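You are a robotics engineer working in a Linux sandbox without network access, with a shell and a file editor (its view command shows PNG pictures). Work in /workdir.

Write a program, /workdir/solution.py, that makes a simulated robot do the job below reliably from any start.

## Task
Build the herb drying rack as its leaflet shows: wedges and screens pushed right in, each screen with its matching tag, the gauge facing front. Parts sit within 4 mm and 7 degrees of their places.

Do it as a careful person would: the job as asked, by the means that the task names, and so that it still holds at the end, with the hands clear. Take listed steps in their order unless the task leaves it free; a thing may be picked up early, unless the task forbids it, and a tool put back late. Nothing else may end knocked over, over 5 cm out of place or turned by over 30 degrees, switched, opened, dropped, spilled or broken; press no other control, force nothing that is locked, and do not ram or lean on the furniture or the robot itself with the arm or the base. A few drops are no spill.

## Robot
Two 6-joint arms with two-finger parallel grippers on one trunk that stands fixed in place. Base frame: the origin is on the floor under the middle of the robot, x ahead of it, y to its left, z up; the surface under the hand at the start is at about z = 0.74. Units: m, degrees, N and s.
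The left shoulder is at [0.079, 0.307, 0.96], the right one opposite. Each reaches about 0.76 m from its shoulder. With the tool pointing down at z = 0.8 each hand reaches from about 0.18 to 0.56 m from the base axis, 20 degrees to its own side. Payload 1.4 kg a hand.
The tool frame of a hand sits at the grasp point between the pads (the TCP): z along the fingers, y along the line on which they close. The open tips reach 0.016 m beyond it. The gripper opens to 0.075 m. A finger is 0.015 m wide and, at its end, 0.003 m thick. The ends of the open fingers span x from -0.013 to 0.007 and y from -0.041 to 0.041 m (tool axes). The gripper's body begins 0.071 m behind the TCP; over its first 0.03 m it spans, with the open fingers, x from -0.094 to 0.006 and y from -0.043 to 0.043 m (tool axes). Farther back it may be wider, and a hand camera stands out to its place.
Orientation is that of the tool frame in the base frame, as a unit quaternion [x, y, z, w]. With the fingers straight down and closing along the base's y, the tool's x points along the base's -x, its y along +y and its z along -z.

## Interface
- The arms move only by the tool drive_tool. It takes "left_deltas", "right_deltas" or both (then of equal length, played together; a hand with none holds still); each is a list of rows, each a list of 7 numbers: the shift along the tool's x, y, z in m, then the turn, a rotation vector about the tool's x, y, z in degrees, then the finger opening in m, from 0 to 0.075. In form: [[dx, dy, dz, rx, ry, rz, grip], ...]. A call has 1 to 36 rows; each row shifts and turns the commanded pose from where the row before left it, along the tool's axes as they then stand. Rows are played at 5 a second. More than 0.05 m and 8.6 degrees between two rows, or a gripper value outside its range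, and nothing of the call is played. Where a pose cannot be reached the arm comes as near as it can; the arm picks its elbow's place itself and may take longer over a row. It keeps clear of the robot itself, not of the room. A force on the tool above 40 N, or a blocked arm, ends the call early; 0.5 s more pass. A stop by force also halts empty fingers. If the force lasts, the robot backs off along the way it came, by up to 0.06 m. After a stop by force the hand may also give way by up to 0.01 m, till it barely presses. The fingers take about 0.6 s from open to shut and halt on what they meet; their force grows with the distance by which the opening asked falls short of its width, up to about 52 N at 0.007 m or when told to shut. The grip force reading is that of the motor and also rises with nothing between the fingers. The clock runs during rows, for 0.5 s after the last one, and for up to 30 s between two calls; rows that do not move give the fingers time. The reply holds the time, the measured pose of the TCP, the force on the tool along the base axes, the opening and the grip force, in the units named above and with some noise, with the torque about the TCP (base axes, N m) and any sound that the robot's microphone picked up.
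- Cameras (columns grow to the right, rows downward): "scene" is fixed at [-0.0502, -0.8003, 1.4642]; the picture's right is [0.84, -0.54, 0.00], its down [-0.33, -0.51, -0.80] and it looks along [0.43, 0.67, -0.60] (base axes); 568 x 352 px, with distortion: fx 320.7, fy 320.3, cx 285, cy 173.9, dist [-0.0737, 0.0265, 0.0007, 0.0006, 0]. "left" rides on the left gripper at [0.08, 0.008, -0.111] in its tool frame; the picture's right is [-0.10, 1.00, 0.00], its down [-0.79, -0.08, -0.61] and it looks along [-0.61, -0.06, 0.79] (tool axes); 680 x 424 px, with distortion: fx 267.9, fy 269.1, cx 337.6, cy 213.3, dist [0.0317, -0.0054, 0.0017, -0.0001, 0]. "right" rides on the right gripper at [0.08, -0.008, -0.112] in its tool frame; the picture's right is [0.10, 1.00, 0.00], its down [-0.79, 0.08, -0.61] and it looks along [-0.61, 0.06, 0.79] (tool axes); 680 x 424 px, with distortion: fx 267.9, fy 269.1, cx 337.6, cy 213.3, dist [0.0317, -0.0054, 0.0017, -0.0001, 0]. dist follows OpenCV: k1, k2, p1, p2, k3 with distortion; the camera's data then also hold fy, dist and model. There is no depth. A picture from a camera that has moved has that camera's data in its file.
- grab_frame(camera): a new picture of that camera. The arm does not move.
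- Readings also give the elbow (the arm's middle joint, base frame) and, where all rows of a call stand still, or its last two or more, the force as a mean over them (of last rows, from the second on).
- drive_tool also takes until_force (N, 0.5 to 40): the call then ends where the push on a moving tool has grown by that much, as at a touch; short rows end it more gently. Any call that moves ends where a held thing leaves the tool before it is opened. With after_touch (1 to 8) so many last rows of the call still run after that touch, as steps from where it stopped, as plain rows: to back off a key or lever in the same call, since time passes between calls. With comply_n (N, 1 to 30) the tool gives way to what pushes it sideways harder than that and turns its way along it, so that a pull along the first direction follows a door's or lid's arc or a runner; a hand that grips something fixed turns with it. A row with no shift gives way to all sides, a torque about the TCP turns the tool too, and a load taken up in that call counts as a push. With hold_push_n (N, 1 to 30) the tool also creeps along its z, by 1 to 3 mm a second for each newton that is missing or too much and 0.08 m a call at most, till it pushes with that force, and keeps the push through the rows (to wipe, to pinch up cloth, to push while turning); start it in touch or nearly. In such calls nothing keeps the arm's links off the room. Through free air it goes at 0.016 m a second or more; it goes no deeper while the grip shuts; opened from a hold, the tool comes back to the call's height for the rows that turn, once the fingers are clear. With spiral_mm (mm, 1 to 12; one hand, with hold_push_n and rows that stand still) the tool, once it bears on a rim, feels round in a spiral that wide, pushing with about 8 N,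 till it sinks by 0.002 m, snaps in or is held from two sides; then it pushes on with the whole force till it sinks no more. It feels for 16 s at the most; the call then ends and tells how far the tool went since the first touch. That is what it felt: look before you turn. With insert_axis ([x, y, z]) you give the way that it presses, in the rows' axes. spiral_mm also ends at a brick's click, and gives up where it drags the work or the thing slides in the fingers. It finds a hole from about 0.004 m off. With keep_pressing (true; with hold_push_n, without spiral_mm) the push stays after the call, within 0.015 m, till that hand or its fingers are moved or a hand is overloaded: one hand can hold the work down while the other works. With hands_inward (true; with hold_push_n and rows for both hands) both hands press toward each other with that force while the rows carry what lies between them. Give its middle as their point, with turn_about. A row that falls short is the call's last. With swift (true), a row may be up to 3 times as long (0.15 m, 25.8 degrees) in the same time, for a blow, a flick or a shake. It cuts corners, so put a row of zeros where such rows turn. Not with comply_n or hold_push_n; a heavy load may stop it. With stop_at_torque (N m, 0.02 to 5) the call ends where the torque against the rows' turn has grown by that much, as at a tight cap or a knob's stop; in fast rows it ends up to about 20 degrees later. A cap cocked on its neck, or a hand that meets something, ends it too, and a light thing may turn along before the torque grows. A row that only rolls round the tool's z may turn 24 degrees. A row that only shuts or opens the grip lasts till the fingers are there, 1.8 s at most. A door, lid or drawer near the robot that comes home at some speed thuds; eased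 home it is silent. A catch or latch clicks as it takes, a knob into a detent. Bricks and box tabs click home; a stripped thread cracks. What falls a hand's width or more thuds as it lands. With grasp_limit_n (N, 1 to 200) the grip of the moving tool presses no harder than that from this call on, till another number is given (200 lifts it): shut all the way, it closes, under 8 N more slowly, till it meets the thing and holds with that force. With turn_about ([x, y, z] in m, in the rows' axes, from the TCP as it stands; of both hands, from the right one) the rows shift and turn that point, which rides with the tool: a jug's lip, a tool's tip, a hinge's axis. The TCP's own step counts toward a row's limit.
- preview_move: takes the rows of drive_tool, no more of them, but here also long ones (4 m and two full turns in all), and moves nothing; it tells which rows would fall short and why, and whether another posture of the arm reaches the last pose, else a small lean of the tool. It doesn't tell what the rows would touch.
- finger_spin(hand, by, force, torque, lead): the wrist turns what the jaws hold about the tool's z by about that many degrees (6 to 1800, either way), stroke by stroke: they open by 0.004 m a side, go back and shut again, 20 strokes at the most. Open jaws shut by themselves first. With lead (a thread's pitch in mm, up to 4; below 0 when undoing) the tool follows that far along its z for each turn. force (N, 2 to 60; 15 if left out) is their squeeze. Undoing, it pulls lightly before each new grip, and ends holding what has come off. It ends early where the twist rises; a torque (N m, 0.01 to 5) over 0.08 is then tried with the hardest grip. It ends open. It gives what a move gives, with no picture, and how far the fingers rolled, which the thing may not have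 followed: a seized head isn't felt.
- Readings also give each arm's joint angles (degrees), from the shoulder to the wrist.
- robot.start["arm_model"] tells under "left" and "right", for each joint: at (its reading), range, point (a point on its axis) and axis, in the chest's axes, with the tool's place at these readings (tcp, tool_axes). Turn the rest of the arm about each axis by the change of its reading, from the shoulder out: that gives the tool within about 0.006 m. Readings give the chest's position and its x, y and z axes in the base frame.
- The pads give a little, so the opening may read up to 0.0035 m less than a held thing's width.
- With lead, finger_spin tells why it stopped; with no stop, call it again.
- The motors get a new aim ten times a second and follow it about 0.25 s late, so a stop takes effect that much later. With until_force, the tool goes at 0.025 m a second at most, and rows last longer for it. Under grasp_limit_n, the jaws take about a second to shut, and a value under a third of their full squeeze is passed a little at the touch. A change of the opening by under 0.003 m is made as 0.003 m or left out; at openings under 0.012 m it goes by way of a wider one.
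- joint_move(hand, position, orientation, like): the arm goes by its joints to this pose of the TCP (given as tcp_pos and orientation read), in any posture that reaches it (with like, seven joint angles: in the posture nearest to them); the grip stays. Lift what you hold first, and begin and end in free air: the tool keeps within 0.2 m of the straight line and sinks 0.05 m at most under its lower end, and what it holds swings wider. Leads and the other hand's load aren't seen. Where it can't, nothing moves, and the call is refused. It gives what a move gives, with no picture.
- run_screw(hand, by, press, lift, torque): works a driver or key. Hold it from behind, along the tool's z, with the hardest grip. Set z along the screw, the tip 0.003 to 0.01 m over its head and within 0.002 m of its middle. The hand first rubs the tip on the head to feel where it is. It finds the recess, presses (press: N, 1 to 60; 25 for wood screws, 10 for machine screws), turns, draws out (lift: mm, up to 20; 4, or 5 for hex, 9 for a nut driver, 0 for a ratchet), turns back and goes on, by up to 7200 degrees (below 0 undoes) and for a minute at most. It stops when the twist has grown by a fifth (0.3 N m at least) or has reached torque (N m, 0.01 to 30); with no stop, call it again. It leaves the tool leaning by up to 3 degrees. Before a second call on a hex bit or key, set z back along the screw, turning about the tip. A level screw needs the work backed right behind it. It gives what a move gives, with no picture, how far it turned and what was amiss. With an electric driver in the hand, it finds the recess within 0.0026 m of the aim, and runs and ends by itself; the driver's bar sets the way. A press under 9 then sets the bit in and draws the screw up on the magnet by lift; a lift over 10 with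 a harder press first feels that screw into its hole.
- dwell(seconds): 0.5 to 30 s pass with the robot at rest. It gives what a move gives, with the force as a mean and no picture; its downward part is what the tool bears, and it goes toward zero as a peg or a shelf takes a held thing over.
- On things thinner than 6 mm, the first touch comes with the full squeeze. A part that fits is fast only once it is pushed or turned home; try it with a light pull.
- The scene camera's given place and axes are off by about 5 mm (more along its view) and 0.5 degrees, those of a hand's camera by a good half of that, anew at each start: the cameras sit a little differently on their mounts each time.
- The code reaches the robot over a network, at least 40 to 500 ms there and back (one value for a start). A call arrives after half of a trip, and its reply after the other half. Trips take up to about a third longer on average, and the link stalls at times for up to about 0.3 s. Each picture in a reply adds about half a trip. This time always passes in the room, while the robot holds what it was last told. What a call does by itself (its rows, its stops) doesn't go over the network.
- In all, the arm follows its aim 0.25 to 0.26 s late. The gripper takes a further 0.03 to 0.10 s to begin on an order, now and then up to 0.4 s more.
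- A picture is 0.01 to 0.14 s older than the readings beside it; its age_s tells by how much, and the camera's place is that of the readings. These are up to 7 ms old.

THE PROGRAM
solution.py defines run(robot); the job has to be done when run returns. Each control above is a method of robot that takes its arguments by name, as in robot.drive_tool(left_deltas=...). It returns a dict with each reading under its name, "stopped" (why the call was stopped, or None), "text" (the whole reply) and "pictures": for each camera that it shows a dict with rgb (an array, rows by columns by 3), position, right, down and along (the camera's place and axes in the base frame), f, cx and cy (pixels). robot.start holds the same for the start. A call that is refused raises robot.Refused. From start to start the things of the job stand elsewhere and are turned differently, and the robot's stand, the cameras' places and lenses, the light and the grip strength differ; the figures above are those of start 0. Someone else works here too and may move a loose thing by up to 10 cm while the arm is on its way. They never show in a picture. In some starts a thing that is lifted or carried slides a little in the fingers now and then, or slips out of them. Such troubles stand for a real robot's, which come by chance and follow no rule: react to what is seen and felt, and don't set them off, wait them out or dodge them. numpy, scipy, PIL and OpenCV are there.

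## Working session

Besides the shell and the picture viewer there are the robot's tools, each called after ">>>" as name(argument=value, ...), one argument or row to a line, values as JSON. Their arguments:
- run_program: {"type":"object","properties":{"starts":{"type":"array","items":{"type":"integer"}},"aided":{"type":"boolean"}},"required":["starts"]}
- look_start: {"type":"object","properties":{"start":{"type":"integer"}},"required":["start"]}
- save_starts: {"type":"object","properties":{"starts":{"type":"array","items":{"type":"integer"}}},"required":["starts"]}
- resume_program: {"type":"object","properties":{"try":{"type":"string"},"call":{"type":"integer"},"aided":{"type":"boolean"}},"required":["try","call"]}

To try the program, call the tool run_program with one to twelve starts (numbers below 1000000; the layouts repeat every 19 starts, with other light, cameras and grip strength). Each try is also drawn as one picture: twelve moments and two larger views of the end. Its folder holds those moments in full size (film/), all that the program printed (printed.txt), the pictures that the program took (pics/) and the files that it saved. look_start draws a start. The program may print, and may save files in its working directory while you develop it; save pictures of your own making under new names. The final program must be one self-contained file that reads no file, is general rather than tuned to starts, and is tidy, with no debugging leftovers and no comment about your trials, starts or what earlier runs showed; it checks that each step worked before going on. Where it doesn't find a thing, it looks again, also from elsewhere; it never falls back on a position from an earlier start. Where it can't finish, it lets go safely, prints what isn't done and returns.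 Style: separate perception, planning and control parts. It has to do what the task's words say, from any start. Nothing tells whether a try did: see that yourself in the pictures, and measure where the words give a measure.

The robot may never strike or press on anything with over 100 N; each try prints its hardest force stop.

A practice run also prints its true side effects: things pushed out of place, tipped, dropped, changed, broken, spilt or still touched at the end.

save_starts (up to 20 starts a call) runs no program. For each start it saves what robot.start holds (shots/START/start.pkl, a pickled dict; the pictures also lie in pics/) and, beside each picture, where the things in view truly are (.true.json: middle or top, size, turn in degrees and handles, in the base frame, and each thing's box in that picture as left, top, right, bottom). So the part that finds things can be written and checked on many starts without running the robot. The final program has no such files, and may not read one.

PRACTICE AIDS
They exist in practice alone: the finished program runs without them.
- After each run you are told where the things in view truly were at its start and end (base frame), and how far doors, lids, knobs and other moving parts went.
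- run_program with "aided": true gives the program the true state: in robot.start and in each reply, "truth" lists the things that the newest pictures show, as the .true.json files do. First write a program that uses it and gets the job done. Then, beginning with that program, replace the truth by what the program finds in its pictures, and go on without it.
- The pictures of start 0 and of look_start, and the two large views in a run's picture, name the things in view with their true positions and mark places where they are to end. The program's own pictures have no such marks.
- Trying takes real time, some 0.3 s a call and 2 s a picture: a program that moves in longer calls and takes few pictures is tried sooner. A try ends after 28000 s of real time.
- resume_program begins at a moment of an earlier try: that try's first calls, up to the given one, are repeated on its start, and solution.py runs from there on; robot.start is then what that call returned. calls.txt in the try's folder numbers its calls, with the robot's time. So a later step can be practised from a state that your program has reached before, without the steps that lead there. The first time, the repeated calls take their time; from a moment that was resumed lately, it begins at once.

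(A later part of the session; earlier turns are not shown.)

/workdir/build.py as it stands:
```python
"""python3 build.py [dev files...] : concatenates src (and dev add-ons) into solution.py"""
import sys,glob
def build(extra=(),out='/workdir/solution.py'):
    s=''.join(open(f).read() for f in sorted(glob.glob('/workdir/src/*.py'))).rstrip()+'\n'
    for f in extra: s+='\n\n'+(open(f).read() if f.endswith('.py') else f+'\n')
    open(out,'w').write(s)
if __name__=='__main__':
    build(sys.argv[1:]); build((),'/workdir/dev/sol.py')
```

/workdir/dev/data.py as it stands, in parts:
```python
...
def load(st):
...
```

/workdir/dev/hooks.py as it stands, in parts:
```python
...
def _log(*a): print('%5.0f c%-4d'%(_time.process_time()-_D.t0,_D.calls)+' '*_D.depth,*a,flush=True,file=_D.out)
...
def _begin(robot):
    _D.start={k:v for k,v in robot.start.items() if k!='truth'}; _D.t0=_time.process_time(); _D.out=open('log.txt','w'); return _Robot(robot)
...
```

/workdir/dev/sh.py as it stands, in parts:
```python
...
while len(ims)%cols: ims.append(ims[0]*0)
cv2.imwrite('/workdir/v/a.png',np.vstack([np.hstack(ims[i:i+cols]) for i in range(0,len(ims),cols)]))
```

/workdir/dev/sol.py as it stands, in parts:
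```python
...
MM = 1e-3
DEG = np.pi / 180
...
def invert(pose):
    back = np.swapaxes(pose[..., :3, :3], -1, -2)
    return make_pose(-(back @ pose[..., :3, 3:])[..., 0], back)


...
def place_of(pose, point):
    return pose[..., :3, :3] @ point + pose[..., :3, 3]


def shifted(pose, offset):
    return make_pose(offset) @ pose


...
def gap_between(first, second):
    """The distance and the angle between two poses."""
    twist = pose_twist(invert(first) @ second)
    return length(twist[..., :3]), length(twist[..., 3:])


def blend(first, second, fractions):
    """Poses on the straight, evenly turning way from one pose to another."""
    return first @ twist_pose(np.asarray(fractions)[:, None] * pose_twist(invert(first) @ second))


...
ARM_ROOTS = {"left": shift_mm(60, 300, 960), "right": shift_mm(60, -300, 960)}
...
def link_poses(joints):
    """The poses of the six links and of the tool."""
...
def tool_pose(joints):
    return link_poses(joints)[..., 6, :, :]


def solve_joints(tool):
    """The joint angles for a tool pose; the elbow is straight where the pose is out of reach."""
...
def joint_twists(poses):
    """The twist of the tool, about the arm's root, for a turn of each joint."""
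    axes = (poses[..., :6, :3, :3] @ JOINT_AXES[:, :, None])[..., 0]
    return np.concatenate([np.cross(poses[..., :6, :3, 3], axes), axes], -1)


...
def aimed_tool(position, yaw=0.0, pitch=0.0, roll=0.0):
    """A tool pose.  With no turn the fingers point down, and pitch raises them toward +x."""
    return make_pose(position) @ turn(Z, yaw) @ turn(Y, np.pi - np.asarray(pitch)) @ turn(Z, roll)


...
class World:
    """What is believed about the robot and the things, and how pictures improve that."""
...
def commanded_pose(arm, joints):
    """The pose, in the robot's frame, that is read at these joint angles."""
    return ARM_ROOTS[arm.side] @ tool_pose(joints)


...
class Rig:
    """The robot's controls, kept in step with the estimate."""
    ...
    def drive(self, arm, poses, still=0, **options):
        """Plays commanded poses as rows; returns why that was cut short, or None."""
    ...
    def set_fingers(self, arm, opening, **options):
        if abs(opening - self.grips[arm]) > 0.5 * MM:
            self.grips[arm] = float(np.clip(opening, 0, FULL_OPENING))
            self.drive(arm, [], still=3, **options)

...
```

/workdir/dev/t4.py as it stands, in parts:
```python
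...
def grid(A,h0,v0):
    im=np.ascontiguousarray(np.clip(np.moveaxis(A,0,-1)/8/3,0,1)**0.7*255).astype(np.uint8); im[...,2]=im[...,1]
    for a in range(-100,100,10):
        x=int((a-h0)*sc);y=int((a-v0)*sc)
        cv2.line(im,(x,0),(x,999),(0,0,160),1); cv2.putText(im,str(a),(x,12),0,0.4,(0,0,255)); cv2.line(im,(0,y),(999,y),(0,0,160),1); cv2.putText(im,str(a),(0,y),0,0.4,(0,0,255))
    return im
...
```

View /workdir/start0/pics/000_scene.png

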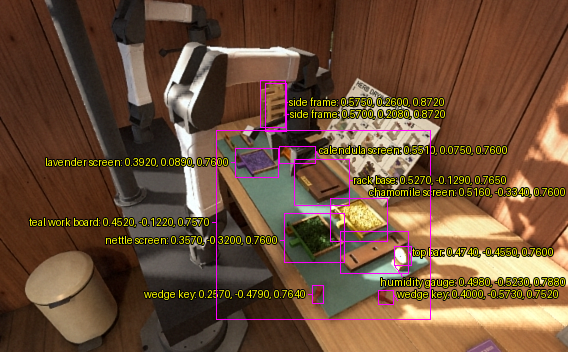

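```bash
cd /workdir && cat runs/012_start0/log.txt | cut -c1-200; ls runs/012_start0; tail -5 runs/012_start0/calls.txt
```

```text
    0 c40   fill [right frame]
    3 c40    plan side frame l8 c0.17 (78.6 337.4 194.2|0.8 -80.0 -1.0) > (64.0 -71.9 197.8|0.0 -80.0 0.0) short 0
    3 c40    plan side frame None
    3 c40    plan side frame l8 c0.17 (78.6 337.4 194.2|0.8 -80.0 -1.0) > (64.0 -71.9 197.8|0.0 -80.0 0.0) short 0
    3 c40    take side frame
    5 c43     pic 21 left OK sidf 0.74/0.8/986 sidf 0.96/0.9/1249
    5 c46       width 7.7 force 52
    5 c47     check_grip left side frame
    5 c48      pic 22 left OK sidf 0.87/0.7/948 sidf 1.06/0.9/1713
    5 c48    insert side frame
    6 c51     check_grip left side frame
    6 c52      pic 23 left OK sidf 0.88/0.8/961
    6 c52     observe left side frame
    8 c54      pic 24 right OK racb 0.55/-0.2/1066 sidf 0.99/0.5/1883 sidf 0.77/0.8/1097 topb 1.07/0.3/446 cals 0.83/0.8/461 chas 0.86/0.5/1521
    8 c61     pic 25 left OK sidf 0.80/0.7/976
    8 c61       ins [18.  14.7  1. ] [ 2.3 -3.2 -0.5]
    8 c62       ins [6.  4.4 1.9] [-0.2  1.3 -0.4] 
    8 c63       ins [0.  0.7 1.9] [-0.8 -0.4 -0.2] 
    9 c64       ins [-3.  -0.1  1.4] [-1.2  0.9  0.5] 
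    9 c65       ins [-6.  -0.   1.4] [0.1 0.6 1.6] 
    9 c66       ins [-9.  -0.2  1.4] [0.2 0.9 3.5] 
    9 c67       ins [-12.   -0.2   2.4] [0.1 0.5 3. ] 
    9 c68       ins [-15.   -0.3   3.4] [-0.6  0.2  2.9] 
    9 c69       ins [-18.   -0.2   4.7] [0.1 1.5 2.8] 
    9 c70       relaxed [0.9 5.8] [-0.6 -1.   1.4]
    9 c71       pulled [1.2 5.6] [-0.1  1.  -1.2]
    9 c73     release side frame rack base
    9 c76     pic 26 left OK sidf 0.77/0.7/1127
    9 c76       seen True off (2.2 1.2 0.4|0.4 -0.3 0.6)
    9 c76   fill [left frame]
    9 c76    plan side frame l8 c0.14 (81.0 393.1 199.4|-0.1 -49.9 -0.1) > (65.9 72.1 203.2|0.0 -50.0 0.0) short 0
    9 c76    plan side frame l8 c0.14 (81.0 393.1 199.4|-0.1 -49.9 -0.1) > (65.9 72.1 203.2|0.0 -50.0 0.0) short 0
    9 c76    take side frame
   10 c78     pic 27 left OK sidf 0.99/0.6/1315
   10 c85       width 7.7 force 52
   10 c86     check_grip left side frame
   10 c87      pic 28 left OK sidf 0.92/0.6/1278
   10 c87    insert side frame
   11 c91     check_grip left side frame
   11 c92      pic 29 left OK sidf 0.83/0.9/2866 sidf 0.87/0.7/1288
   11 c92     observe left side frame
   20 c94      pic 30 right OK worb 0.89/0.6/741 racb 0.69/0.4/551 sidf 0.95/0.7/1844 sidf 0.63/0.8/2314 cals 0.59/0.5/425 lavs 0.94/0.6/924
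   21 c101    pic 31 left OK sidf 0.80/0.9/2987 sidf 0.86/0.5/1293
   21 c101      ins [18.  17.6  0.9] [ 0.8 -0.6 -0.9]
   21 c102      ins [18.   2.8  1.1] [ 2.  -1.3 -0.6]
   21 c103      ins [6.  2.1 1.4] [-0.5  1.3 -1. ] 
   21 c104      ins [ 0.  -0.3  1.7] [ 0.4 -1.5  2.1] 
   21 c105      ins [-3.  -0.5  1.7] [ 0.8 -1.7  3. ] 
   21 c106      ins [-6.  -0.5  2.6] [ 1.7 -1.8  5.7] 
   21 c107      ins [-9.  -0.4  3.4] [ 1.6 -2.5  5.8] 
   21 c108      ins [-12.   -0.4   4. ] [-1.  -0.1  2.8] 
   21 c109      ins [-15.   -0.3   4.8] [-1.1 -1.3  6. ] 
   21 c110      ins [-18.   -0.4   6.3] [ 0.7 -1.1  7. ] 
   21 c111      relaxed [0.8 6.3] [-0.1 -0.3  1.7]
   21 c112      pulled [1.1 6.1] [-1.1  0.7 -0.7]
   21 c114    release side frame rack base
   21 c117    pic 32 left OK sidf 0.80/0.9/3341 sidf 0.78/0.5/1514
   21 c117      seen True off (-1.2 0.8 0.4|0.1 0.7 0.3)
   21 c117  fill [top bar]
   29 c117   plan top bar None
   31 c117   plan top bar None
   31 c117   !! Setback no way was found to bring the top bar to its seat
   31 c117  board (454.3 -121.5 752.1|-4.7 0.0 0.0)
   31 c117    rack base         True (75.0 0.1 -0.1|0.0 0.0 0.0) truth c117 d=[2.  1.5 0. ] yaw -95 (est -95) tilt 0
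   31 c117    side frame        True (76.3 -71.2 25.7|0.4 -0.2 0.2) truth c117 d=[ 3.3  1.  -0.7] yaw 85 (est -94) tilt 0
   31 c117    side frame        True (76.1 71.3 26.3|-179.9 0.7 0.3) truth c117 d=[ 1.7  0.8 -0.1] yaw -95 (est 85) tilt 0
   31 c117    top bar           True (50.0 -329.9 15.9|90.1 0.0 179.8) truth c117 d=[3.1 0.6 0. ] yaw -5 (est -5) tilt 0
   31 c117    wedge             True (-165.0 -372.6 0.2|-148.5 0.7 1.1) truth c117 d=[ 2.  -0.1  0.3] yaw 27 (est -243) tilt 0
   31 c117    wedge             True (-13.5 -454.3 -12.3|-59.2 -0.2 0.2) truth c117 d=[ 3.5 -0.2 -0.2] yaw 117 (est -154) tilt 0
   31 c117    nettle screen     True (-77.5 -205.0 -0.5|0.1 -0.0 0.1) truth c117 d=[ 2.8  0.5 -0.4] yaw -95 (est -95) tilt 0
   31 c117    nettle tag        True (-115.2 334.0 5.0|0.3 0.0 0.1) truth c117 d=[0.9 0.8 0.1] yaw -95 (est -94) tilt 0
   31 c117    calendula screen  True (82.5 204.8 0.1|0.2 -0.1 0.2) truth c117 d=[1.9 0.9 0.3] yaw -95 (est -95) tilt 0
   31 c117    calendula tag     True (-115.2 395.7 5.0|0.6 -0.0 -0.0) truth c117 d=[0.9 0.3 0.2] yaw -95 (est -94) tilt 0
   31 c117    lavender screen   True (-77.4 204.5 -0.1|0.1 -0.1 -0.0) truth c117 d=[ 1.5 -0.3 -0. ] yaw -95 (est -95) tilt 0
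   31 c117    lavender tag      True (-45.1 333.7 4.6|0.3 0.0 0.2) truth c117 d=[ 1.8  0.7 -0.3] yaw -95 (est -94) tilt 0
   31 c117    chamomile screen  True (82.7 -204.9 0.3|-0.0 -0.3 -0.1) truth c117 d=[3.4 1.5 0.4] yaw -95 (est -95) tilt 0
   31 c117    chamomile tag     True (-45.2 395.9 4.8|-1.3 0.0 -0.0) truth c117 d=[ 0.7  0.7 -0. ] yaw -95 (est -96) tilt 0
   31 c117    gauge             True (80.1 -394.8 5.6|-2.1 -0.3 0.6) truth c117 d=[3.5 1.1 0.3] yaw -95 (est -97) tilt 0
   31 c117  {'plan_path': (7, 8), 'picture': (12, 1), 'fuse': (12, 5), 'check_grip': (4, 1), 'take': (2, 3), 'ranked_views': (5, 3), 'observe': (2, 11), 'release': (2, 0), 'insert': (2, 14), 'fill': (
calls.txt
ck_left_frame_c117.pkl
ck_right_frame_c76.pkl
film
film.png
log.txt
o_021.jpg
o_022.jpg
o_023.jpg
o_024.jpg
o_025.jpg
o_026.jpg
o_027.jpg
o_028.jpg
o_029.jpg
o_030.jpg
o_031.jpg
o_032.jpg
pics
printed.txt
rec.pkl
solution.py
113 300.7 s drive_tool
114 302.0 s drive_tool
115 303.5 s drive_tool
116 306.5 s drive_tool
117 306.8 s grab_frame
```

```bash
cd /workdir/dev && export OMP_NUM_THREADS=1 OPENBLAS_NUM_THREADS=1 && cat > k4.py <<'E'
import sys,pickle
from sol import *
np.set_printoptions(precision=1,suppress=True,linewidth=220)
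rec=pickle.load(open(f'/workdir/runs/{sys.argv[1]}/rec.pkl','rb'))
a,b=(int(sys.argv[2]),int(sys.argv[3])) if len(sys.argv)>2 else (0,999)
for i,(side,c,m,f,t) in list(enumerate(rec))[a:b]:
    C,M=tool_pose(c),tool_pose(m)
    print(i,side[0],'pos',M[:3,3]/MM,'m-c',(M[:3,3]-C[:3,3])/MM,'dq',np.round((m-c)/DEG,2).tolist(),'f',np.array(f))
E
python3 k4.py 012_start0
```

```text
0 l pos [ 330.3 -156.5  -96.3] m-c [ 0.1  0.9 -1.3] dq [0.2, 0.32, -0.18, 0.22, -0.13, -0.06] f [-0.1  0.1 -0.5]
1 l pos [432.5 -88.1  -0.1] m-c [ 0.4 -0.1  1.4] dq [-0.01, -0.19, -0.2, 0.35, 0.04, -0.04] f [-0.9 -0.1  1. ]
2 l pos [500.2 -93.6 -12.9] m-c [-0.6 -0.8  0. ] dq [-0.05, 0.04, 0.3, -0.63, -0.12, -0.11] f [-3.6  0.4  0.9]
3 l pos [501.6 -93.2 -13. ] m-c [-0.6 -0.8  0.1] dq [-0.03, -0.08, 0.16, -0.15, -0.2, -0.14] f [-1.5 -0.6 -0.4]
4 l pos [501.6 -93.1 -13.6] m-c [-0.6 -0.7 -0.5] dq [0.01, 0.06, 0.28, -0.5, -0.24, -0.27] f [-1.8  0.1  0.3]
5 l pos [500.6 -93.5   4.3] m-c [-1.2 -0.4 -8. ] dq [-0.12, 0.67, 0.2, 0.19, 0.11, 0.12] f [ 0.7  0.  -0.4]
6 l pos [ 450.5 -498.5   15. ] m-c [-0.3  1.2 -5. ] dq [0.09, 0.01, 0.5, 0.35, -0.45, 0.42] f [-0.9  1.9 -1.1]
7 r pos [ 447.   -31.1 -109.2] m-c [-2.  -0.8  1. ] dq [-0.12, -0.42, 0.34, 0.18, -0.05, 0.05] f [-1.1 -0.4  0.2]
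8 l pos [ 451.1 -499.6   11.8] m-c [-0.   0.8 -3.5] dq [0.1, -0.12, 0.73, -0.28, -0.47, 0.46] f [-0.5  2.2 -0.1]
9 l pos [ 451.1 -499.4   13.3] m-c [-0.3  1.3 -4.4] dq [0.1, -0.23, 1.02, -0.27, -0.52, 0.55] f [-1.7  2.2 -1.2]
10 l pos [ 451.6 -500.7   13.7] m-c [ 0.   0.6 -5.4] dq [0.07, 0.33, -0.01, 0.52, -0.38, 0.5] f [-0.7  3.5 -0.9]
11 l pos [ 451.2 -500.4   11.4] m-c [ 0.   0.7 -8.8] dq [0.09, 0.48, 0.33, 0.24, -0.48, 0.59] f [ 4.8 -7.5 -0.6]
12 l pos [ 451.2 -499.8   10.5] m-c [  0.5   1.3 -10. ] dq [0.11, 0.69, 0.18, 0.3, -0.15, 0.32] f [ 0.8 -1.6 -0.5]
13 l pos [ 450.3 -499.8   10. ] m-c [  0.4   1.9 -10.7] dq [0.13, 0.38, 1.07, -0.55, -0.27, 0.62] f [ 2.  -3.4 -0.5]
14 l pos [ 450.9 -500.3   -0.3] m-c [ 0.1  0.4 -1.7] dq [0.03, 0.1, 0.07, -0.0, -0.1, 0.36] f [-2.   3.9 -0.6]
15 l pos [ 450.8 -500.2   -4. ] m-c [-0.1  0.4  0.6] dq [0.01, -0.05, -0.18, 0.42, -0.03, 0.26] f [ 0.3 -0.4  0.3]
16 l pos [ 450.8 -500.5   -4.7] m-c [0.  0.2 2.9] dq [0.01, -0.22, -0.2, 0.32, -0.07, 0.42] f [-0.8  2.3  1.2]
17 l pos [ 450.9 -500.6   -4.8] m-c [0.3 0.3 5.8] dq [0.0, -0.35, -0.46, 0.49, 0.06, 0.51] f [-0.4  0.8  2. ]
18 l pos [ 450.9 -500.7   -5. ] m-c [0.4 0.3 8.6] dq [0.02, -0.6, -0.51, 0.62, -0.01, 0.58] f [-0.9  1.5  2. ]
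19 l pos [ 451.3 -500.7   -5.2] m-c [ 0.8  0.3 11.4] dq [0.03, -0.76, -0.6, 0.5, 0.03, 0.89] f [-0.5 -0.   3.2]
20 l pos [ 451.6 -500.9   -5.5] m-c [ 1.1  0.1 14.1] dq [0.03, -0.91, -0.64, 0.29, 0.08, 1.06] f [-0.7  0.6  2.8]
21 l pos [ 451.7 -500.6   -5.7] m-c [ 1.2  0.5 16.8] dq [-0.0, -1.11, -0.59, 0.01, 0.41, 1.14] f [-1.7  2.5  2.6]
22 l pos [ 452.  -500.2   -4.8] m-c [0.3 0.4 0.9] dq [-0.02, 0.03, -0.02, -0.3, 0.25, 0.4] f [-0.7 -0.9  1.4]
23 l pos [ 452.  -499.9   -4.5] m-c [-0.1  0.1 -3.7] dq [0.01, 0.14, 0.59, -0.76, -0.08, 0.11] f [-0.7  2.1 -0.7]
24 l pos [ 452.8 -499.7   -4.5] m-c [2.  1.  1.1] dq [0.12, 0.03, 0.34, -1.31, 0.24, 0.62] f [-3.5  6.3 -0.5]
25 l pos [ 453.3 -499.2   -4.3] m-c [0.5 0.5 0.2] dq [0.03, -0.07, 0.43, -0.85, 0.13, 0.31] f [ 0.5 -1.3  1. ]
26 l pos [ 452.8 -498.9   -6.1] m-c [ 0.   0.8 -1.6] dq [0.02, -0.04, 0.42, -0.36, 0.0, 0.31] f [-0.7  0.8  0. ]
27 l pos [ 385.9 -493.2   -0.9] m-c [ 0.9 -0.1 -6.1] dq [0.1, 0.54, 0.39, -0.93, -0.32, 0.64] f [ 1.  -0.8 -0.4]
28 l pos [480.2 -38.   18.5] m-c [ 1.6 -1.3  2.1] dq [-0.1, 0.14, -0.51, 0.14, -0.1, -0.11] f [ 0.4 -0.2 -0.5]
29 l pos [506.6 -38.   -7.7] m-c [-0.4 -1.6 -0.9] dq [-0.11, 0.06, 0.06, -0.01, -0.31, 0.29] f [-2.   0.2 -0.3]
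30 l pos [509.3 -37.6  -7.2] m-c [ 1.3 -2.3 -0.3] dq [-0.17, 0.34, -0.41, 0.1, -0.35, 0.36] f [-1.5 -0.1 -0.4]
31 l pos [509.5 -36.9  -7. ] m-c [ 2.3 -2.4  0.3] dq [-0.19, 0.44, -0.62, 0.07, -0.31, 0.46] f [-0.2 -0.5  0.5]
32 l pos [508.4 -36.6  -8.8] m-c [ 2.2 -2.4 -0.9] dq [-0.2, 0.51, -0.45, -0.12, -0.29, 0.47] f [1.2 0.5 0.8]
33 l pos [508.4 -36.7  -8.9] m-c [ 2.4 -2.6 -1.7] dq [-0.24, 0.6, -0.39, -0.27, -0.26, 0.51] f [0.2 0.2 0.3]
34 l pos [508.5 -35.7  -8.8] m-c [ 2.6 -1.7 -2.3] dq [-0.12, 0.69, -0.36, -0.38, -0.34, 0.63] f [ 0.8 -0.5 -0.1]
35 l pos [508.5 -35.7  -8.9] m-c [ 2.6 -1.7 -2.4] dq [-0.17, 0.69, -0.34, -0.4, -0.15, 0.54] f [-0.3 -0.1 -0.1]
36 l pos [508.6 -36.9   8.1] m-c [-0.  -1.2 -9. ] dq [-0.14, 0.81, 0.53, -0.62, 0.04, 0.0] f [ 0.7  0.3 -0.9]
37 l pos [ 464.8 -354.2   16.1] m-c [-0.5  2.4 -5. ] dq [0.24, 0.06, 0.59, 0.08, -0.36, -0.03] f [-1.7  1.  -1.6]
38 r pos [351.8 108.8 -34.2] m-c [ 0.5 -1.4 -0. ] dq [-0.09, 0.01, -0.1, 0.12, -0.35, 0.07] f [ 0.3 -0.6 -0.2]
39 l pos [ 465.1 -354.4   15.5] m-c [-0.3  2.5 -1.5] dq [0.16, 0.07, -0.07, 0.6, 0.0, -0.07] f [-1.1  0.9 -0.1]
40 l pos [ 465.6 -356.5   14.2] m-c [-0.1  2.1 -3.9] dq [0.16, -0.04, 0.73, -0.27, -0.13, 0.27] f [ 0.4 -0.2  0.5]
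41 l pos [ 465.5 -356.    13.9] m-c [-0.1  2.9 -6.2] dq [0.23, -0.07, 1.21, -0.57, -0.21, 0.48] f [-1.5  0.9 -1.4]
42 l pos [ 465.2 -357.9   16.6] m-c [-0.5  1.5 -5.8] dq [0.16, 0.19, 0.59, -0.08, -0.28, -0.05] f [ 6.4 -5.5  1.1]
43 l pos [ 465.2 -357.4   15.9] m-c [-0.6  1.4 -6.8] dq [0.15, 0.26, 0.64, -0.09, -0.3, -0.19] f [ 1.8 -0.8 -1. ]
44 l pos [ 465.1 -357.4   15.1] m-c [-0.8  1.  -8.3] dq [0.06, 0.43, 0.63, -0.11, -0.1, -0.24] f [ 0.7 -0.7 -0.9]
45 l pos [ 465.6 -357.1    0.2] m-c [  0.6   1.4 -10.4] dq [0.13, 0.64, 0.85, -0.7, 0.0, 0.11] f [ 1.9 -1.5 -0.6]
46 l pos [ 466.4 -356.3   -0.4] m-c [ 0.6  0.8 -3.9] dq [0.03, 0.13, 0.65, -0.68, 0.23, 0.16] f [-2.1  2.2 -1.3]
47 l pos [ 467.  -356.    -2.9] m-c [ 0.8  0.6 -0.4] dq [0.01, 0.13, -0.09, -0.04, 0.29, 0.14] f [ 0.6 -1.1  2.4]
48 l pos [ 467.1 -355.7   -3.2] m-c [0.7 0.7 2.3] dq [0.03, -0.08, -0.25, 0.16, 0.22, 0.21] f [ 0.4 -1.8  3.9]
49 l pos [ 467.  -355.7   -3.4] m-c [0.4 0.5 5.1] dq [-0.05, -0.33, -0.32, 0.24, 0.37, 0.29] f [ 1.9 -3.   5. ]
50 l pos [ 467.2 -356.    -3.4] m-c [0.9 0.6 8.1] dq [-0.05, -0.38, -0.84, 0.67, 0.47, 0.34] f [ 0.3 -1.8  5.2]
51 l pos [ 467.  -355.7   -3.7] m-c [ 0.9  1.1 10.8] dq [0.01, -1.02, -0.09, 0.05, 0.39, 0.36] f [-1.3  0.6  3.5]
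52 l pos [ 467.3 -355.6   -3.8] m-c [ 1.   1.1 13.7] dq [-0.0, -1.14, -0.45, 0.38, 0.45, 0.45] f [-0.7 -1.   6.3]
53 l pos [ 467.9 -356.2   -4. ] m-c [ 1.6  0.5 16.5] dq [-0.04, -1.11, -1.03, 0.73, 0.58, 0.52] f [-0.  -2.4  7.5]
54 l pos [ 467.6 -355.6   -3. ] m-c [-0.3  0.6  1. ] dq [0.04, -0.4, 0.57, -0.41, -0.09, 0.2] f [-0.1 -0.3  1.7]
55 l pos [ 467.5 -355.4   -2.7] m-c [-0.1  0.1 -3.7] dq [-0.0, -0.03, 0.9, -0.89, -0.05, 0.11] f [-1.   0.8 -1.2]
56 l pos [ 467.7 -355.9   -2.5] m-c [1.3 0.5 1. ] dq [0.0, -0.78, 1.72, -2.03, 0.33, 0.49] f [-0.8  1.1 -0.9]
57 l pos [ 468.3 -355.9   -2.4] m-c [ 0.6 -0.   0.1] dq [0.03, -0.15, 0.41, -0.58, 0.01, 0.13] f [ 1.7 -1.4  1.9]
58 l pos [ 467.8 -355.3   -4. ] m-c [ 0.1  0.6 -1.5] dq [0.01, -0.29, 0.99, -0.96, 0.11, 0.13] f [-0.  -0.2  0.4]
59 l pos [ 439.3 -351.3   14.5] m-c [ 1.5  0.9 -5.8] dq [0.24, 0.21, 0.91, -1.08, -0.29, 0.25] f [ 2.  -1.8  0.9]
```

```bash
cd /workdir && cat dev/run_exp1.py dev/run_exp2.py; head -c 5000 runs/010_start0/printed.txt; ls runs/010_start0 runs/009_start0
```

```text
def run(robot):
    import os
    print(os.path.exists('/workdir/runs/007_start0/ck_survey_c59.pkl'), os.getcwd())
    robot=_begin(robot); world=World(robot.start); rig=Rig(robot,world); arm=world.arms[1]
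    np.set_printoptions(precision=2,suppress=True,linewidth=220)
    def err(goal):
        m=read_tool(rig.reply,'right'); return np.r_[(m[:3,3]-goal[:3,3])/MM, pose_twist(invert(goal)@m)[3:]/DEG]
    def go(goal,step=0.02,still=1,**o):
        n=int(max(gap_between(rig.commands[arm],goal)[0]/step,gap_between(rig.commands[arm],goal)[1]/(7*DEG)))+1
        return rig.drive(arm,list(blend(rig.commands[arm],goal,np.arange(1,n+1)/n)),still=still,**o)
    try:
        for goal in (aimed_tool((0.42,-0.13,0.95),20*DEG,40*DEG),aimed_tool((0.55,-0.13,1.0),30*DEG,60*DEG),aimed_tool((0.33,-0.13,0.82),0,20*DEG)):
            go(goal); print('arrive',err(goal),rig.reply['right_force'])
            rig.drive(arm,[],still=3); print(' wait ',err(goal),rig.reply['right_force'])
            for k in range(5):
                m=read_tool(rig.reply,'right'); go(goal@invert(m)@rig.commands[arm]); print(' servo',err(goal),rig.reply['right_force'])
            for ax in range(3):
                base=rig.commands[arm]; out=[]
                for d in (0.5,1,1.5,2,3,2,1.5,1,0.5,0):
                    go(shifted(base,np.eye(3)[ax]*d*MM)); out.append(err(goal)[:3])
                print(' axis',ax); print(np.array(out).T)
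        print(rig.reply['text'])
        rig.set_fingers(arm,0.0); print(rig.reply['text'])
        p=aimed_tool((0.33,-0.13,0.79),0,20*DEG); go(p)
        r=go(shifted(p,-0.04*Z),step=0.003,until_force=4); print(r,rig.reply['text'])
        base=rig.commands[arm]
        for d in (0,1,2,3,4,6,8,10,12,8,4,0,-4):
            r=go(shifted(base,-d*MM*Z),still=3); print(d,r,err(base),rig.reply['right_force'])
            if r: break
        r=rig.drive(arm,[],still=8,hold_push_n=15); print(r,rig.reply['text'],err(base))
        r=rig.drive(arm,[],still=3); print(r,rig.reply['text'],err(base))
        r=rig.drive(arm,[],still=8,hold_push_n=15,spiral_mm=3); print(r,rig.reply['text'],err(base))
        r=rig.drive(arm,[],still=3); print(r,rig.reply['text'],err(base))
    except Exception: _tb.print_exc(file=_sys.stdout)
def run(robot):
    robot=_begin(robot); world=World(robot.start); rig=Rig(robot,world); arm=world.arms[1]; rec=[]
    def go(goal,step=0.02,still=0,**o):
        n=int(max(gap_between(rig.commands[arm],goal)[0]/step,gap_between(rig.commands[arm],goal)[1]/(7*DEG)))+1
        return rig.drive(arm,list(blend(rig.commands[arm],goal,np.arange(1,n+1)/n)),still=still,**o)
    try:
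        for k,goal in enumerate((aimed_tool((0.42,-0.13,0.95),20*DEG,40*DEG),aimed_tool((0.55,-0.13,1.0),30*DEG,60*DEG),aimed_tool((0.33,-0.13,0.85),0,20*DEG))):
            go(goal); q0=solve_joints(invert(ARM_ROOTS['right'])@goal)
            for d in [*np.arange(0,1.01,0.1),*np.arange(0.9,-1.01,-0.1),*np.arange(-0.8,1.01,0.2),0.4,-0.2,-0.8,-0.2,0.4,1.0]:
                q=q0+d*DEG*np.array([0.7,0.7,0.7,1,1,1.5]); go(commanded_pose(arm,q)); rec.append((k,(q-q0)/DEG,(arm.joints-q0)/DEG))
    except Exception: _tb.print_exc(file=_sys.stdout)
    _pickle.dump(rec,open('rec.pkl','wb'))
runs/009_start0:
calls.txt
film
film.png
log.txt
pics
printed.txt
solution.py

runs/010_start0:
calls.txt
film
film.png
log.txt
pics
printed.txt
rec.pkl
solution.py
```

```bash
cd /workdir && head -c 3600 runs/009_start0/printed.txt; cd dev; cat > k5.py <<'E'
import pickle,numpy as np,matplotlib; matplotlib.use('Agg'); import matplotlib.pyplot as P
rec=pickle.load(open('/workdir/runs/010_start0/rec.pkl','rb'))
f,a=P.subplots(3,6,figsize=(15,7))
for k in range(3):
    c=np.array([r[1] for r in rec if r[0]==k]); m=np.array([r[2] for r in rec if r[0]==k])
    for j in range(6): a[k,j].plot(c[:,j],'k',lw=.7); a[k,j].plot(m[:,j],'r.-',ms=3,lw=.7); a[k,j].grid()
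P.tight_layout(); P.savefig('/workdir/v/a.png',dpi=80)
E
python3 k5.py
```

```text
True /workdir/runs/009_start0
arrive [-0.1   0.    1.9  -0.07 -0.29 -0.11] [-0.5, 0.4, 1.5]
 wait  [-0.1  -0.1   2.   -0.13 -0.28  0.06] [-0.4, 1.2, 1.0]
 servo [-0.1  -0.1   0.   -0.06 -0.05  0.03] [0.6, 0.1, 1.2]
 servo [-0.4  -0.4  -1.7   0.07  0.35 -0.11] [-0.9, -0.8, -0.2]
 servo [-0.2  -0.1  -0.9   0.12  0.24 -0.01] [-1.3, -0.6, -0.5]
 servo [ 0.6   0.2  -1.3   0.17 -0.12 -0.05] [0.3, -0.4, -0.2]
 servo [-0.2   0.6  -0.7   0.17 -0.12 -0.05] [-0.2, 0.1, 0.0]
 axis 0
[[-0.2  0.7  0.7  0.9  2.9  2.5  2.5  2.1  1.5  0.8]
 [ 0.6  0.4  0.4  0.3  0.8  1.6  1.6  1.7  1.2  1.3]
 [-0.7  0.4  0.4  0.5  2.1  2.3  2.3  1.9  0.9  1.4]]
 axis 1
[[ 0.8  0.5  0.5  0.1 -0.1  0.1  0.1 -0.1 -0.1  0.3]
 [ 1.3  1.6  1.6  2.5  3.3  2.8  2.8  2.5  2.5  1.7]
 [ 1.4  1.1  1.1  0.9  0.9  1.   0.9  1.1  1.1  1.1]]
 axis 2
[[ 0.3  0.1  0.1  0.1 -0.5 -0.6 -0.6 -0.1 -0.1  0. ]
 [ 1.7  1.5  1.5  1.4  0.9  1.1  1.2  0.9  0.9  0.7]
 [ 1.1  1.5  1.5  1.6  2.2  2.5  2.4  2.7  2.7  2.2]]
arrive [-2.8   0.5   0.4   0.13  0.25  0.25] [-1.7, 0.3, -0.4]
 wait  [-2.8   0.5   0.4   0.13  0.25  0.25] [-1.9, 0.3, -0.4]
 servo [ 0.8   0.4   0.    0.04  0.09 -0.24] [-1.9, 0.0, 0.2]
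 servo [ 1.7   0.3   0.    0.02 -0.26 -0.17] [0.5, 0.3, 0.8]
 servo [ 0.2   0.1  -2.1  -0.21 -0.06 -0.01] [-0.1, 0.2, -0.5]
 servo [-0.1  -0.1  -1.9  -0.24  0.19  0.05] [-0.5, 0.7, -1.8]
 servo [-0.1  -0.7  -1.1   0.27  0.32  0.04] [1.6, -0.6, -0.5]
 axis 0
[[-0.1  0.3  1.   1.   1.8  1.9  1.7  1.7  1.7  1.5]
 [-0.5 -0.4 -0.8 -0.8 -0.6 -0.9 -0.6 -0.6 -0.6 -0.9]
 [-1.3  0.   0.7  0.7  2.6  2.7  2.7  2.7  2.7  2.5]]
 axis 1
[[ 1.5  0.8  0.8  0.4  0.4  0.4  0.4  0.6  0.6  0.5]
 [-0.9  0.   0.   1.   0.9  0.9  0.9  0.3  0.3 -0.7]
 [ 2.5  2.1  2.1  2.1  2.   2.   2.   1.8  1.7  0.8]]
 axis 2
[[ 0.5  0.5  0.4  0.4  0.4  0.4  0.4  0.4  0.4  0.6]
 [-0.7 -0.7 -0.7 -0.7 -0.7 -0.7 -0.7 -0.7 -0.7 -0.6]
 [ 0.8  0.8  1.   1.   1.7  1.7  1.7  1.7  1.7  1.8]]
arrive [ 1.3  -0.1   0.3  -0.21 -0.28  0.15] [-2.3, -2.6, -0.2]
 wait  [ 0.7   0.1   0.3  -0.21 -0.17  0.15] [-0.1, -0.3, -0.3]
 servo [-0.2   0.3   0.3  -0.23 -0.15  0.04] [-0.1, -1.6, 0.6]
 servo [-0.8  -0.5  -0.6   0.    0.19  0.  ] [-0.7, 0.0, 0.4]
 servo [0.2  0.1  0.1  0.   0.08 0.  ] [-1.2, -0.5, 0.8]
 servo [0.2  0.1  0.1  0.   0.08 0.  ] [-1.5, -0.3, -0.2]
 servo [-0.3  -0.1  -0.4   0.43 -0.04 -0.19] [-0.9, -0.8, 0.1]
 axis 0
[[-0.3  1.1  1.1  0.9  1.8  1.8  1.6  1.4  1.   0.2]
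 [-0.1  0.5  0.5  0.1  0.5  0.5  0.4  0.3  0.7  0.8]
 [-0.4  0.   0.  -0.8 -0.3 -0.3 -0.4 -0.4 -0.5 -0.7]]
 axis 1
[[ 0.2  0.2  0.2 -0.4 -0.2 -0.1 -0.1  0.1  0.1  0.1]
 [ 0.8  0.8  0.8  2.1  2.6  2.5  2.5  1.6  1.6  1.6]
 [-0.7 -0.7 -0.7 -0.7 -0.5 -0.5 -0.5 -0.7 -0.7 -0.7]]
 axis 2
[[-0.1 -0.1 -0.2 -0.6 -1.  -1.  -0.7 -0.1 -0.1 -0.6]
 [ 1.1  1.1  0.7  0.3  0.2  0.4  0.7  0.8  0.8  1. ]
 [-0.7 -0.7  0.1  0.4  1.5  1.4  1.4  1.4  1.4  0.9]]
time: 135.1
left_tcp_pos: [0.2974, 0.401, 0.9899]
left_orientation: [-0.001, 1.0, 0.006, -0.003]
left_force: [-0.6, -0.5, 0.6]
left_moment: [0.02, 0.0, 0.0]
left_grip_width: 0.075
left_finger_force: 0.0
left_joint angles: [-19.4, 5.9, 0.0, 96.2, 77.9, 90.7, -19.3]
left_elbow: [0.1042, 0.3161, 1.2232]
right_tcp_pos: [0.3294, -0.129, 0.8209]
right_orientation: [-0.001, 0.985, -0.004, 0.174]
right_force: [0.6, 1.0, 0.0]
right_moment: [-0.02, 0.0, 0.03]
right_grip_width: 0.075
right_finger_force: 0.0
right_joint angles: [34.1, 14.3, 0.0, 126.8, 22.4, 101.4, 32.4]
right_elbow: [0.13, -0.2519, 1.2158]
right joints allow a turn about the tool's z of: [80.0, -160.0]
chest position: [-0.0, 0.0, 0.96]
chest axes: [[1.0, 0.0, 0.0], [0.0, 1.0, 0.0], [0.Traceback (most recent call last):
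  File "/workdir/dev/k5.py", line 1, in <module>
    import pickle,numpy as np,matplotlib; matplotlib.use('Agg'); import matplotlib.pyplot as P
    ^^^^^^^^^^^^^^^^^^^^^^^^^^^^^^^^^^^^
ModuleNotFoundError: No module named 'matplotlib'
```

```bash
cd /workdir && cat > dev/run_exp3.py <<'E'
def run(robot):
    robot=_begin(robot); world=World(robot.start); rig=Rig(robot,world); arm=world.arms[1]
    np.set_printoptions(precision=2,suppress=True,linewidth=220)
    def go(goal,step=0.02,still=1,**o):
        n=int(max(gap_between(rig.commands[arm],goal)[0]/step,gap_between(rig.commands[arm],goal)[1]/(7*DEG)))+1
        return rig.drive(arm,list(blend(rig.commands[arm],goal,np.arange(1,n+1)/n)),still=still,**o)
    try:
        rig.set_fingers(arm,0.0)
        for pitch,roll,yaw in ((35,0,20),(30,50,0),(30,-50,10)):
            p=aimed_tool((0.36,-0.115,0.785),yaw*DEG,pitch*DEG,roll*DEG); go(shifted(p,0.07*Z)); go(p)
            r=go(shifted(p,-0.04*Z),step=0.003,until_force=3); q0=arm.joints.copy(); J=joint_twists(link_poses(q0)); tip=place_of(tool_pose(q0),np.array([0,0,.015]))
            for f in ((0,0,3),(0,0,6),(0,0,10),(3,0,10),(-3,0,10),(0,3,10),(0,-3,10),(0,0,14),(0,0,7),(0,0,0)):
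                f=np.array(f)*(1,1,-1.); tau=J@np.r_[f,np.cross(tip,f)]
                r=go(commanded_pose(arm,q0+tau/np.array([80,80,80,25,12,12])),step=0.004,still=5)
                _log(f,rig.reply['right_mean force'],(arm.joints-q0)/DEG,r)
            go(shifted(p,0.07*Z))
    except Exception: _tb.print_exc(file=_sys.stdout)
    _pickle.dump(_REC,open('rec.pkl','wb'))
E
sed -i 's/^    e.covariance=d\[.cov.\]; _D.calls/    w.searching=False; e.covariance=d["cov"]; _D.calls/' dev/hooks.py; grep -n "searching" dev/hooks.py; python3 build.py dev/hooks.py dev/run_exp3.py
```

```text
76:    w.searching=False; e.covariance=d["cov"]; _D.calls=d['calls']; _D.n=d['n']
```

>>> run_program(
  starts=[0,19],
)

```text
start 0: the program crashed; ended at 118 s after 43 calls; force stops 0; side effects: none; picture: runs/013_start0/film.png
truly, at the start (base frame, m): side frame middle [0.575, 0.26, 0.872], turned -95.0 degrees; side frame middle [0.57, 0.208, 0.872], turned 85.0 degrees; top bar middle [0.474, -0.455, 0.76], turned -5.0 degrees; wedge key middle [0.4, -0.573, 0.752], turned 117.0 degrees; wedge key middle [0.257, -0.479, 0.764], turned 27.0 degrees; humidity gauge middle [0.498, -0.523, 0.788], turned -95.0 degrees; nettle screen middle [0.357, -0.32, 0.76], turned -95.0 degrees; nettle tag middle [0.366, 0.22, 0.771], turned -95.0 degrees; calendula screen middle [0.551, 0.075, 0.76], turned -95.0 degrees; calendula tag middle [0.371, 0.282, 0.771], turned -95.0 degrees; lavender screen middle [0.392, 0.089, 0.76], turned -95.0 degrees; lavender tag middle [0.435, 0.214, 0.771], turned -95.0 degrees; chamomile screen middle [0.516, -0.334, 0.76], turned -95.0 degrees; chamomile tag middle [0.441, 0.276, 0.771], turned -95.0 degrees; teal work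 board middle [0.452, -0.122, 0.757], turned -95.0 degrees; rack base middle [0.527, -0.129, 0.765], turned -95.0 degrees
truly, at the end (base frame, m): side frame middle [0.575, 0.26, 0.872], turned -95.0 degrees; side frame middle [0.571, 0.208, 0.872], turned 85.0 degrees; top bar middle [0.474, -0.455, 0.76], turned -5.0 degrees; wedge key middle [0.4, -0.573, 0.752], turned 117.0 degrees; wedge key middle [0.257, -0.479, 0.764], turned 27.0 degrees; humidity gauge middle [0.498, -0.523, 0.788], turned -95.0 degrees; nettle screen middle [0.357, -0.32, 0.76], turned -95.0 degrees; nettle tag middle [0.366, 0.22, 0.771], turned -95.0 degrees; calendula screen middle [0.551, 0.075, 0.76], turned -95.0 degrees; calendula tag middle [0.371, 0.282, 0.771], turned -95.0 degrees; lavender screen middle [0.392, 0.089, 0.76], turned -95.0 degrees; lavender tag middle [0.436, 0.214, 0.771], turned -95.0 degrees; chamomile screen middle [0.517, -0.333, 0.76], turned -95.0 degrees; teal work board middle [0.452, -0.122, 0.757], turned -95.0 degrees; rack base middle [0.527, -0.129, 0.765], turned -95.0 degrees; herb drying rack leaflet middle [0.76, -0.136, 0.873], turned -98.0 degrees
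Traceback (most recent call last):
  File "solution.py", line 2523, in run
    _pickle.dump(_REC,open('rec.pkl','wb'))
                 ^^^^
NameError: name '_REC' is not defined

start 19: the program crashed; ended at 124 s after 43 calls; force stops 0; side effects: none; picture: runs/013_start19/film.png
truly, at the start (base frame, m): side frame middle [0.575, 0.26, 0.872], turned -95.0 degrees; side frame middle [0.57, 0.208, 0.872], turned 85.0 degrees; top bar middle [0.474, -0.455, 0.76], turned -5.0 degrees; wedge key middle [0.4, -0.573, 0.752], turned 117.0 degrees; wedge key middle [0.257, -0.479, 0.764], turned 27.0 degrees; humidity gauge middle [0.498, -0.523, 0.788], turned -95.0 degrees; nettle screen middle [0.357, -0.32, 0.76], turned -95.0 degrees; nettle tag middle [0.366, 0.22, 0.771], turned -95.0 degrees; calendula screen middle [0.551, 0.075, 0.76], turned -95.0 degrees; calendula tag middle [0.371, 0.282, 0.771], turned -95.0 degrees; lavender screen middle [0.392, 0.089, 0.76], turned -95.0 degrees; lavender tag middle [0.435, 0.214, 0.771], turned -95.0 degrees; chamomile screen middle [0.516, -0.334, 0.76], turned -95.0 degrees; chamomile tag middle [0.441, 0.276, 0.771], turned -95.0 degrees; teal work board middle [0.452, -0.122, 0.757], turned -95.0 degrees; rack base middle [0.527, -0.129, 0.765], turned -95.0 degrees
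truly, at the end (base frame, m): side frame middle [0.575, 0.26, 0.872], turned -95.0 degrees; side frame middle [0.571, 0.208, 0.872], turned 85.0 degrees; top bar middle [0.474, -0.455, 0.76], turned -5.0 degrees; wedge key middle [0.4, -0.573, 0.752], turned 117.0 degrees; wedge key middle [0.257, -0.479, 0.764], turned 27.0 degrees; humidity gauge middle [0.498, -0.523, 0.788], turned -95.0 degrees; nettle screen middle [0.357, -0.32, 0.76], turned -95.0 degrees; nettle tag middle [0.366, 0.22, 0.771], turned -95.0 degrees; calendula screen middle [0.551, 0.075, 0.76], turned -95.0 degrees; calendula tag middle [0.371, 0.282, 0.771], turned -95.0 degrees; lavender screen middle [0.392, 0.089, 0.76], turned -95.0 degrees; lavender tag middle [0.436, 0.214, 0.771], turned -95.0 degrees; chamomile screen middle [0.517, -0.333, 0.76], turned -95.0 degrees; teal work board middle [0.452, -0.122, 0.757], turned -95.0 degrees; rack base middle [0.527, -0.129, 0.765], turned -95.0 degrees; herb drying rack leaflet middle [0.76, -0.136, 0.873], turned -98.0 degrees
Traceback (most recent call last):
  File "solution.py", line 2523, in run
    _pickle.dump(_REC,open('rec.pkl','wb'))
                 ^^^^
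NameError: name '_REC' is not defined
```

```bash
cd /workdir && cat runs/013_start0/log.txt | cut -c6-150; echo; head -14 runs/013_start19/log.txt | cut -c6-150
```

```text
 c4    STOPPED stopped in row 10 (right hand): the force on the tool changed by as much as was asked; the commanded pose now lies on the row's li
 c5    [ 0.  0. -3.] [-0.4, -0.16, 2.8] [-0.04 -0.01  0.28 -0.45  0.15 -0.26] None
 c6    [ 0.  0. -6.] [-1.4, -0.52, 6.07] [-0.14 -0.02  0.34 -0.42  0.25 -0.33] None
 c7    [  0.   0. -10.] [-2.37, -1.43, 11.18] [ 0.03  0.02  0.73 -1.08 -0.03 -0.39] None
 c8    [  3.   0. -10.] [-1.89, -0.47, 7.38] [-0.02  0.09  0.12 -0.2  -0.33 -0.12] None
 c9    [ -3.   0. -10.] [-1.9, -1.53, 12.94] [ 0.14 -0.03  1.14 -1.74  0.3  -0.33] None
 c10   [  0.   3. -10.] [-1.78, -2.85, 9.44] [ 0.19 -0.04  0.71 -1.09  0.39 -0.35] None
 c11   [  0.  -3. -10.] [-2.79, 1.41, 11.76] [-0.07  0.03  1.08 -1.83 -0.45 -0.31] None
 c12   [  0.   0. -14.] [-3.5, -1.61, 16.18] [-0.07  0.07  1.1  -1.84  0.15 -0.48] None
 c13   [ 0.  0. -7.] [-1.42, -0.76, 6.7] [-0.02 -0.08  0.54 -0.74  0.1  -0.27] None
 c14   [ 0.  0. -0.] [0.35, 0.25, -0.53] [-0.01 -0.14  0.14 -0.04  0.14 -0.09] None
 c18   STOPPED stopped in row 9 (right hand): the force on the tool changed by as much as was asked; the commanded pose now lies on the row's lin
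 c19   [ 0.  0. -3.] [-0.14, -0.02, 2.66] [-0.01 -0.07  0.58 -0.97  0.02 -0.13] None
 c20   [ 0.  0. -6.] [-1.51, -0.89, 8.23] [ 0.06 -0.09  0.95 -1.54 -0.12 -0.12] None
 c21   [  0.   0. -10.] [-1.54, -0.41, 8.91] [-0.08 -0.05  0.87 -1.39 -0.02 -0.33] None
 c22   [  3.   0. -10.] [-4.25, -0.77, 9.81] [-0.24  0.04  0.55 -1.01  0.06 -0.35] None
 c23   [ -3.   0. -10.] [-1.13, -1.71, 12.5] [ 0.04 -0.01  1.24 -1.94  0.36 -0.41] None
 c24   [  0.   3. -10.] [-1.76, -3.18, 10.93] [ 0.04 -0.    0.76 -1.31  0.56 -0.38] None
 c25   [  0.  -3. -10.] [-3.77, 0.99, 13.67] [-0.21  0.01  1.28 -2.18 -0.2  -0.39] None
 c26   [  0.   0. -14.] [-3.06, -1.59, 15.41] [-0.28 -0.01  1.25 -2.04  0.25 -0.66] None
 c27   [ 0.  0. -7.] [-1.09, -0.37, 7.49] [-0.24  0.    0.76 -1.37  0.19 -0.34] None
 c28   [ 0.  0. -0.] [-0.22, 0.23, -0.03] [-0.22 -0.03  0.28 -0.6   0.13 -0.29] None
 c32   STOPPED stopped in row 9 (right hand): the force on the tool changed by as much as was asked; the commanded pose now lies on the row's lin
 c33   [ 0.  0. -3.] [-1.16, 0.3, 3.54] [-0.18 -0.06  0.18 -0.31  0.28 -0.14] None
 c34   [ 0.  0. -6.] [-1.0, 0.19, 6.89] [-0.06  0.03  0.22 -0.39  0.12 -0.05] None
 c35   [  0.   0. -10.] [-1.66, 0.02, 11.46] [-0.    0.03  0.4  -0.6   0.24 -0.13] None
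 c36   [  3.   0. -10.] [-3.55, 0.7, 9.67] [-0.09 -0.02  0.43 -0.7   0.15 -0.26] None
 c37   [ -3.   0. -10.] [-0.77, -0.32, 11.07] [-0.02 -0.12  0.76 -0.97  0.4  -0.4 ] None
 c38   [  0.   3. -10.] [-1.23, -1.75, 8.88] [ 0.12 -0.1   0.41 -0.53  0.63 -0.39] None
 c39   [  0.  -3. -10.] [-2.59, 2.45, 10.74] [-0.19 -0.09  0.74 -1.07  0.07 -0.39] None
 c40   [  0.   0. -14.] [-2.81, -1.3, 14.25] [ 0.02 -0.    0.73 -1.03  0.13 -0.31] None
 c41   [ 0.  0. -7.] [-1.49, -0.66, 6.84] [ 0.01  0.12  0.06 -0.1   0.07 -0.22] None
 c42   [ 0.  0. -0.] [0.66, 0.93, -0.59] [-0.17 -0.1   0.02  0.16  0.09 -0.14] None

 c4    STOPPED stopped in row 8 (right hand): the force on the tool changed by as much as was asked; the commanded pose now lies on the row's lin
 c5    [ 0.  0. -3.] [-1.05, -0.22, 3.34] [-0.05  0.03  0.88 -0.    0.04 -0.05] None
 c6    [ 0.  0. -6.] [-0.71, -0.67, 3.95] [ 0.01  0.06  0.73  0.36  0.02 -0.09] None
 c7    [  0.   0. -10.] [-2.5, -0.68, 11.22] [-0.01 -0.02  1.25 -0.42 -0.06 -0.3 ] None
 c8    [  3.   0. -10.] [-4.66, -0.94, 9.57] [-0.1   0.18  0.69  0.3  -0.3  -0.18] None
 c9    [ -3.   0. -10.] [-1.32, -2.24, 12.26] [ 0.2   0.08  1.28 -0.46  0.   -0.18] None
 c10   [  0.   3. -10.] [-0.63, -3.21, 7.29] [ 0.23  0.08  0.85  0.16  0.17 -0.07] None
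 c11   [  0.  -3. -10.] [-2.61, 0.87, 11.09] [-0.14  0.07  1.14 -0.22 -0.46 -0.28] None
 c12   [  0.   0. -14.] [-3.74, -1.38, 15.28] [-0.04  0.13  1.28 -0.56 -0.14 -0.35] None
 c13   [ 0.  0. -7.] [-2.0, -0.96, 6.26] [ 0.06  0.07  0.85  0.08 -0.19 -0.12] None
 c14   [ 0.  0. -0.] [0.2, 0.14, -0.44] [-0.06  0.03  0.3  -0.58 -0.05 -0.12] None
 c18   STOPPED stopped in row 10 (right hand): the force on the tool changed by as much as was asked; the commanded pose now lies on the row's li
 c19   [ 0.  0. -3.] [-1.62, -0.64, 5.27] [-0.   -0.05  0.25 -0.32  0.08 -0.11] None
 c20   [ 0.  0. -6.] [-1.67, -1.06, 7.27] [ 0.1  -0.04  0.31 -0.36  0.04 -0.01] None
```

```bash
cd /workdir/dev && export OMP_NUM_THREADS=1 OPENBLAS_NUM_THREADS=1 && cat > k6.py <<'E'
import re
from sol import *
np.set_printoptions(precision=2,suppress=True,linewidth=220)
for run in ('013_start0','013_start19'):
  L=[l for l in open(f'/workdir/runs/{run}/log.txt') if 'STOPPED' not in l]
  T,D=[],[]
  for i,l in enumerate(L):
    v=np.array([float(x) for x in re.findall(r'-?\d+\.\d*',l[11:])]); f,F,dq=v[:3],v[3:6],v[6:12]*DEG
    pitch,roll,yaw=((35,0,20),(30,50,0),(30,-50,10))[i//10]
    q0=solve_joints(invert(ARM_ROOTS['right'])@aimed_tool((0.36,-0.115,0.768),yaw*DEG,pitch*DEG,roll*DEG)); J=joint_twists(link_poses(q0)); tip=place_of(tool_pose(q0),np.array([0,0,.015]))
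    c=J@np.r_[f,np.cross(tip,f)]/np.array([80,80,80,25,12,12])
    T.append(J@np.r_[-F,np.cross(tip,-F)]); D.append(c-dq)
  T,D=np.array(T),np.array(D)
  for j in range(6):
    k=(T[:,j]@D[:,j])/(D[:,j]@D[:,j]); k2=(T[:,j]@T[:,j])/(T[:,j]@D[:,j]); print(j+1,'k %.1f %.1f'%(k,k2),'res %.2f of %.2f'%((T[:,j]-k*D[:,j]).std(),np.abs(T[:,j]).max()))
E
python3 k6.py
```

```text
1 k 61.4 120.9 res 0.21 of 1.24
2 k 75.3 76.1 res 0.28 of 4.73
3 k 89.3 96.7 res 0.37 of 2.20
4 k 8.8 9.2 res 0.10 of 0.91
5 k 10.2 10.6 res 0.05 of 0.74
6 k 6.4 7.8 res 0.02 of 0.18
1 k 79.4 107.2 res 0.23 of 1.61
2 k 75.3 76.6 res 0.37 of 4.44
3 k 77.2 83.5 res 0.36 of 2.33
4 k 10.2 10.6 res 0.10 of 0.96
5 k 9.7 10.2 res 0.07 of 0.76
6 k 7.6 8.4 res 0.03 of 0.21
```

```bash
cd /workdir && ls runs/012_start0/pics | head -30; python3 - <<'E'
import cv2,glob,numpy as np
fs=sorted(glob.glob('/workdir/runs/012_start0/pics/*.png'))
fs=[f for f in fs if 'right' in f][-2:]; print(fs)
ims=[cv2.resize(cv2.imread(f)[::-1,::-1],None,fx=1.3,fy=1.3,interpolation=cv2.INTER_CUBIC) for f in fs]
cv2.imwrite('/workdir/v/a.png',np.hstack(ims))
E
```

```text
058_right.json
058_right.png
062_left.json
062_left.png
068_left.json
068_left.png
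074_left.json
074_left.png
077_right.json
077_right.png
084_left.json
084_left.png
101_left.json
101_left.png
104_left.json
104_left.png
114_left.json
114_left.png
120_left.json
120_left.png
123_right.json
123_right.png
130_left.json
130_left.png
148_left.json
148_left.png
['/workdir/runs/012_start0/pics/077_right.png', '/workdir/runs/012_start0/pics/123_right.png']
```

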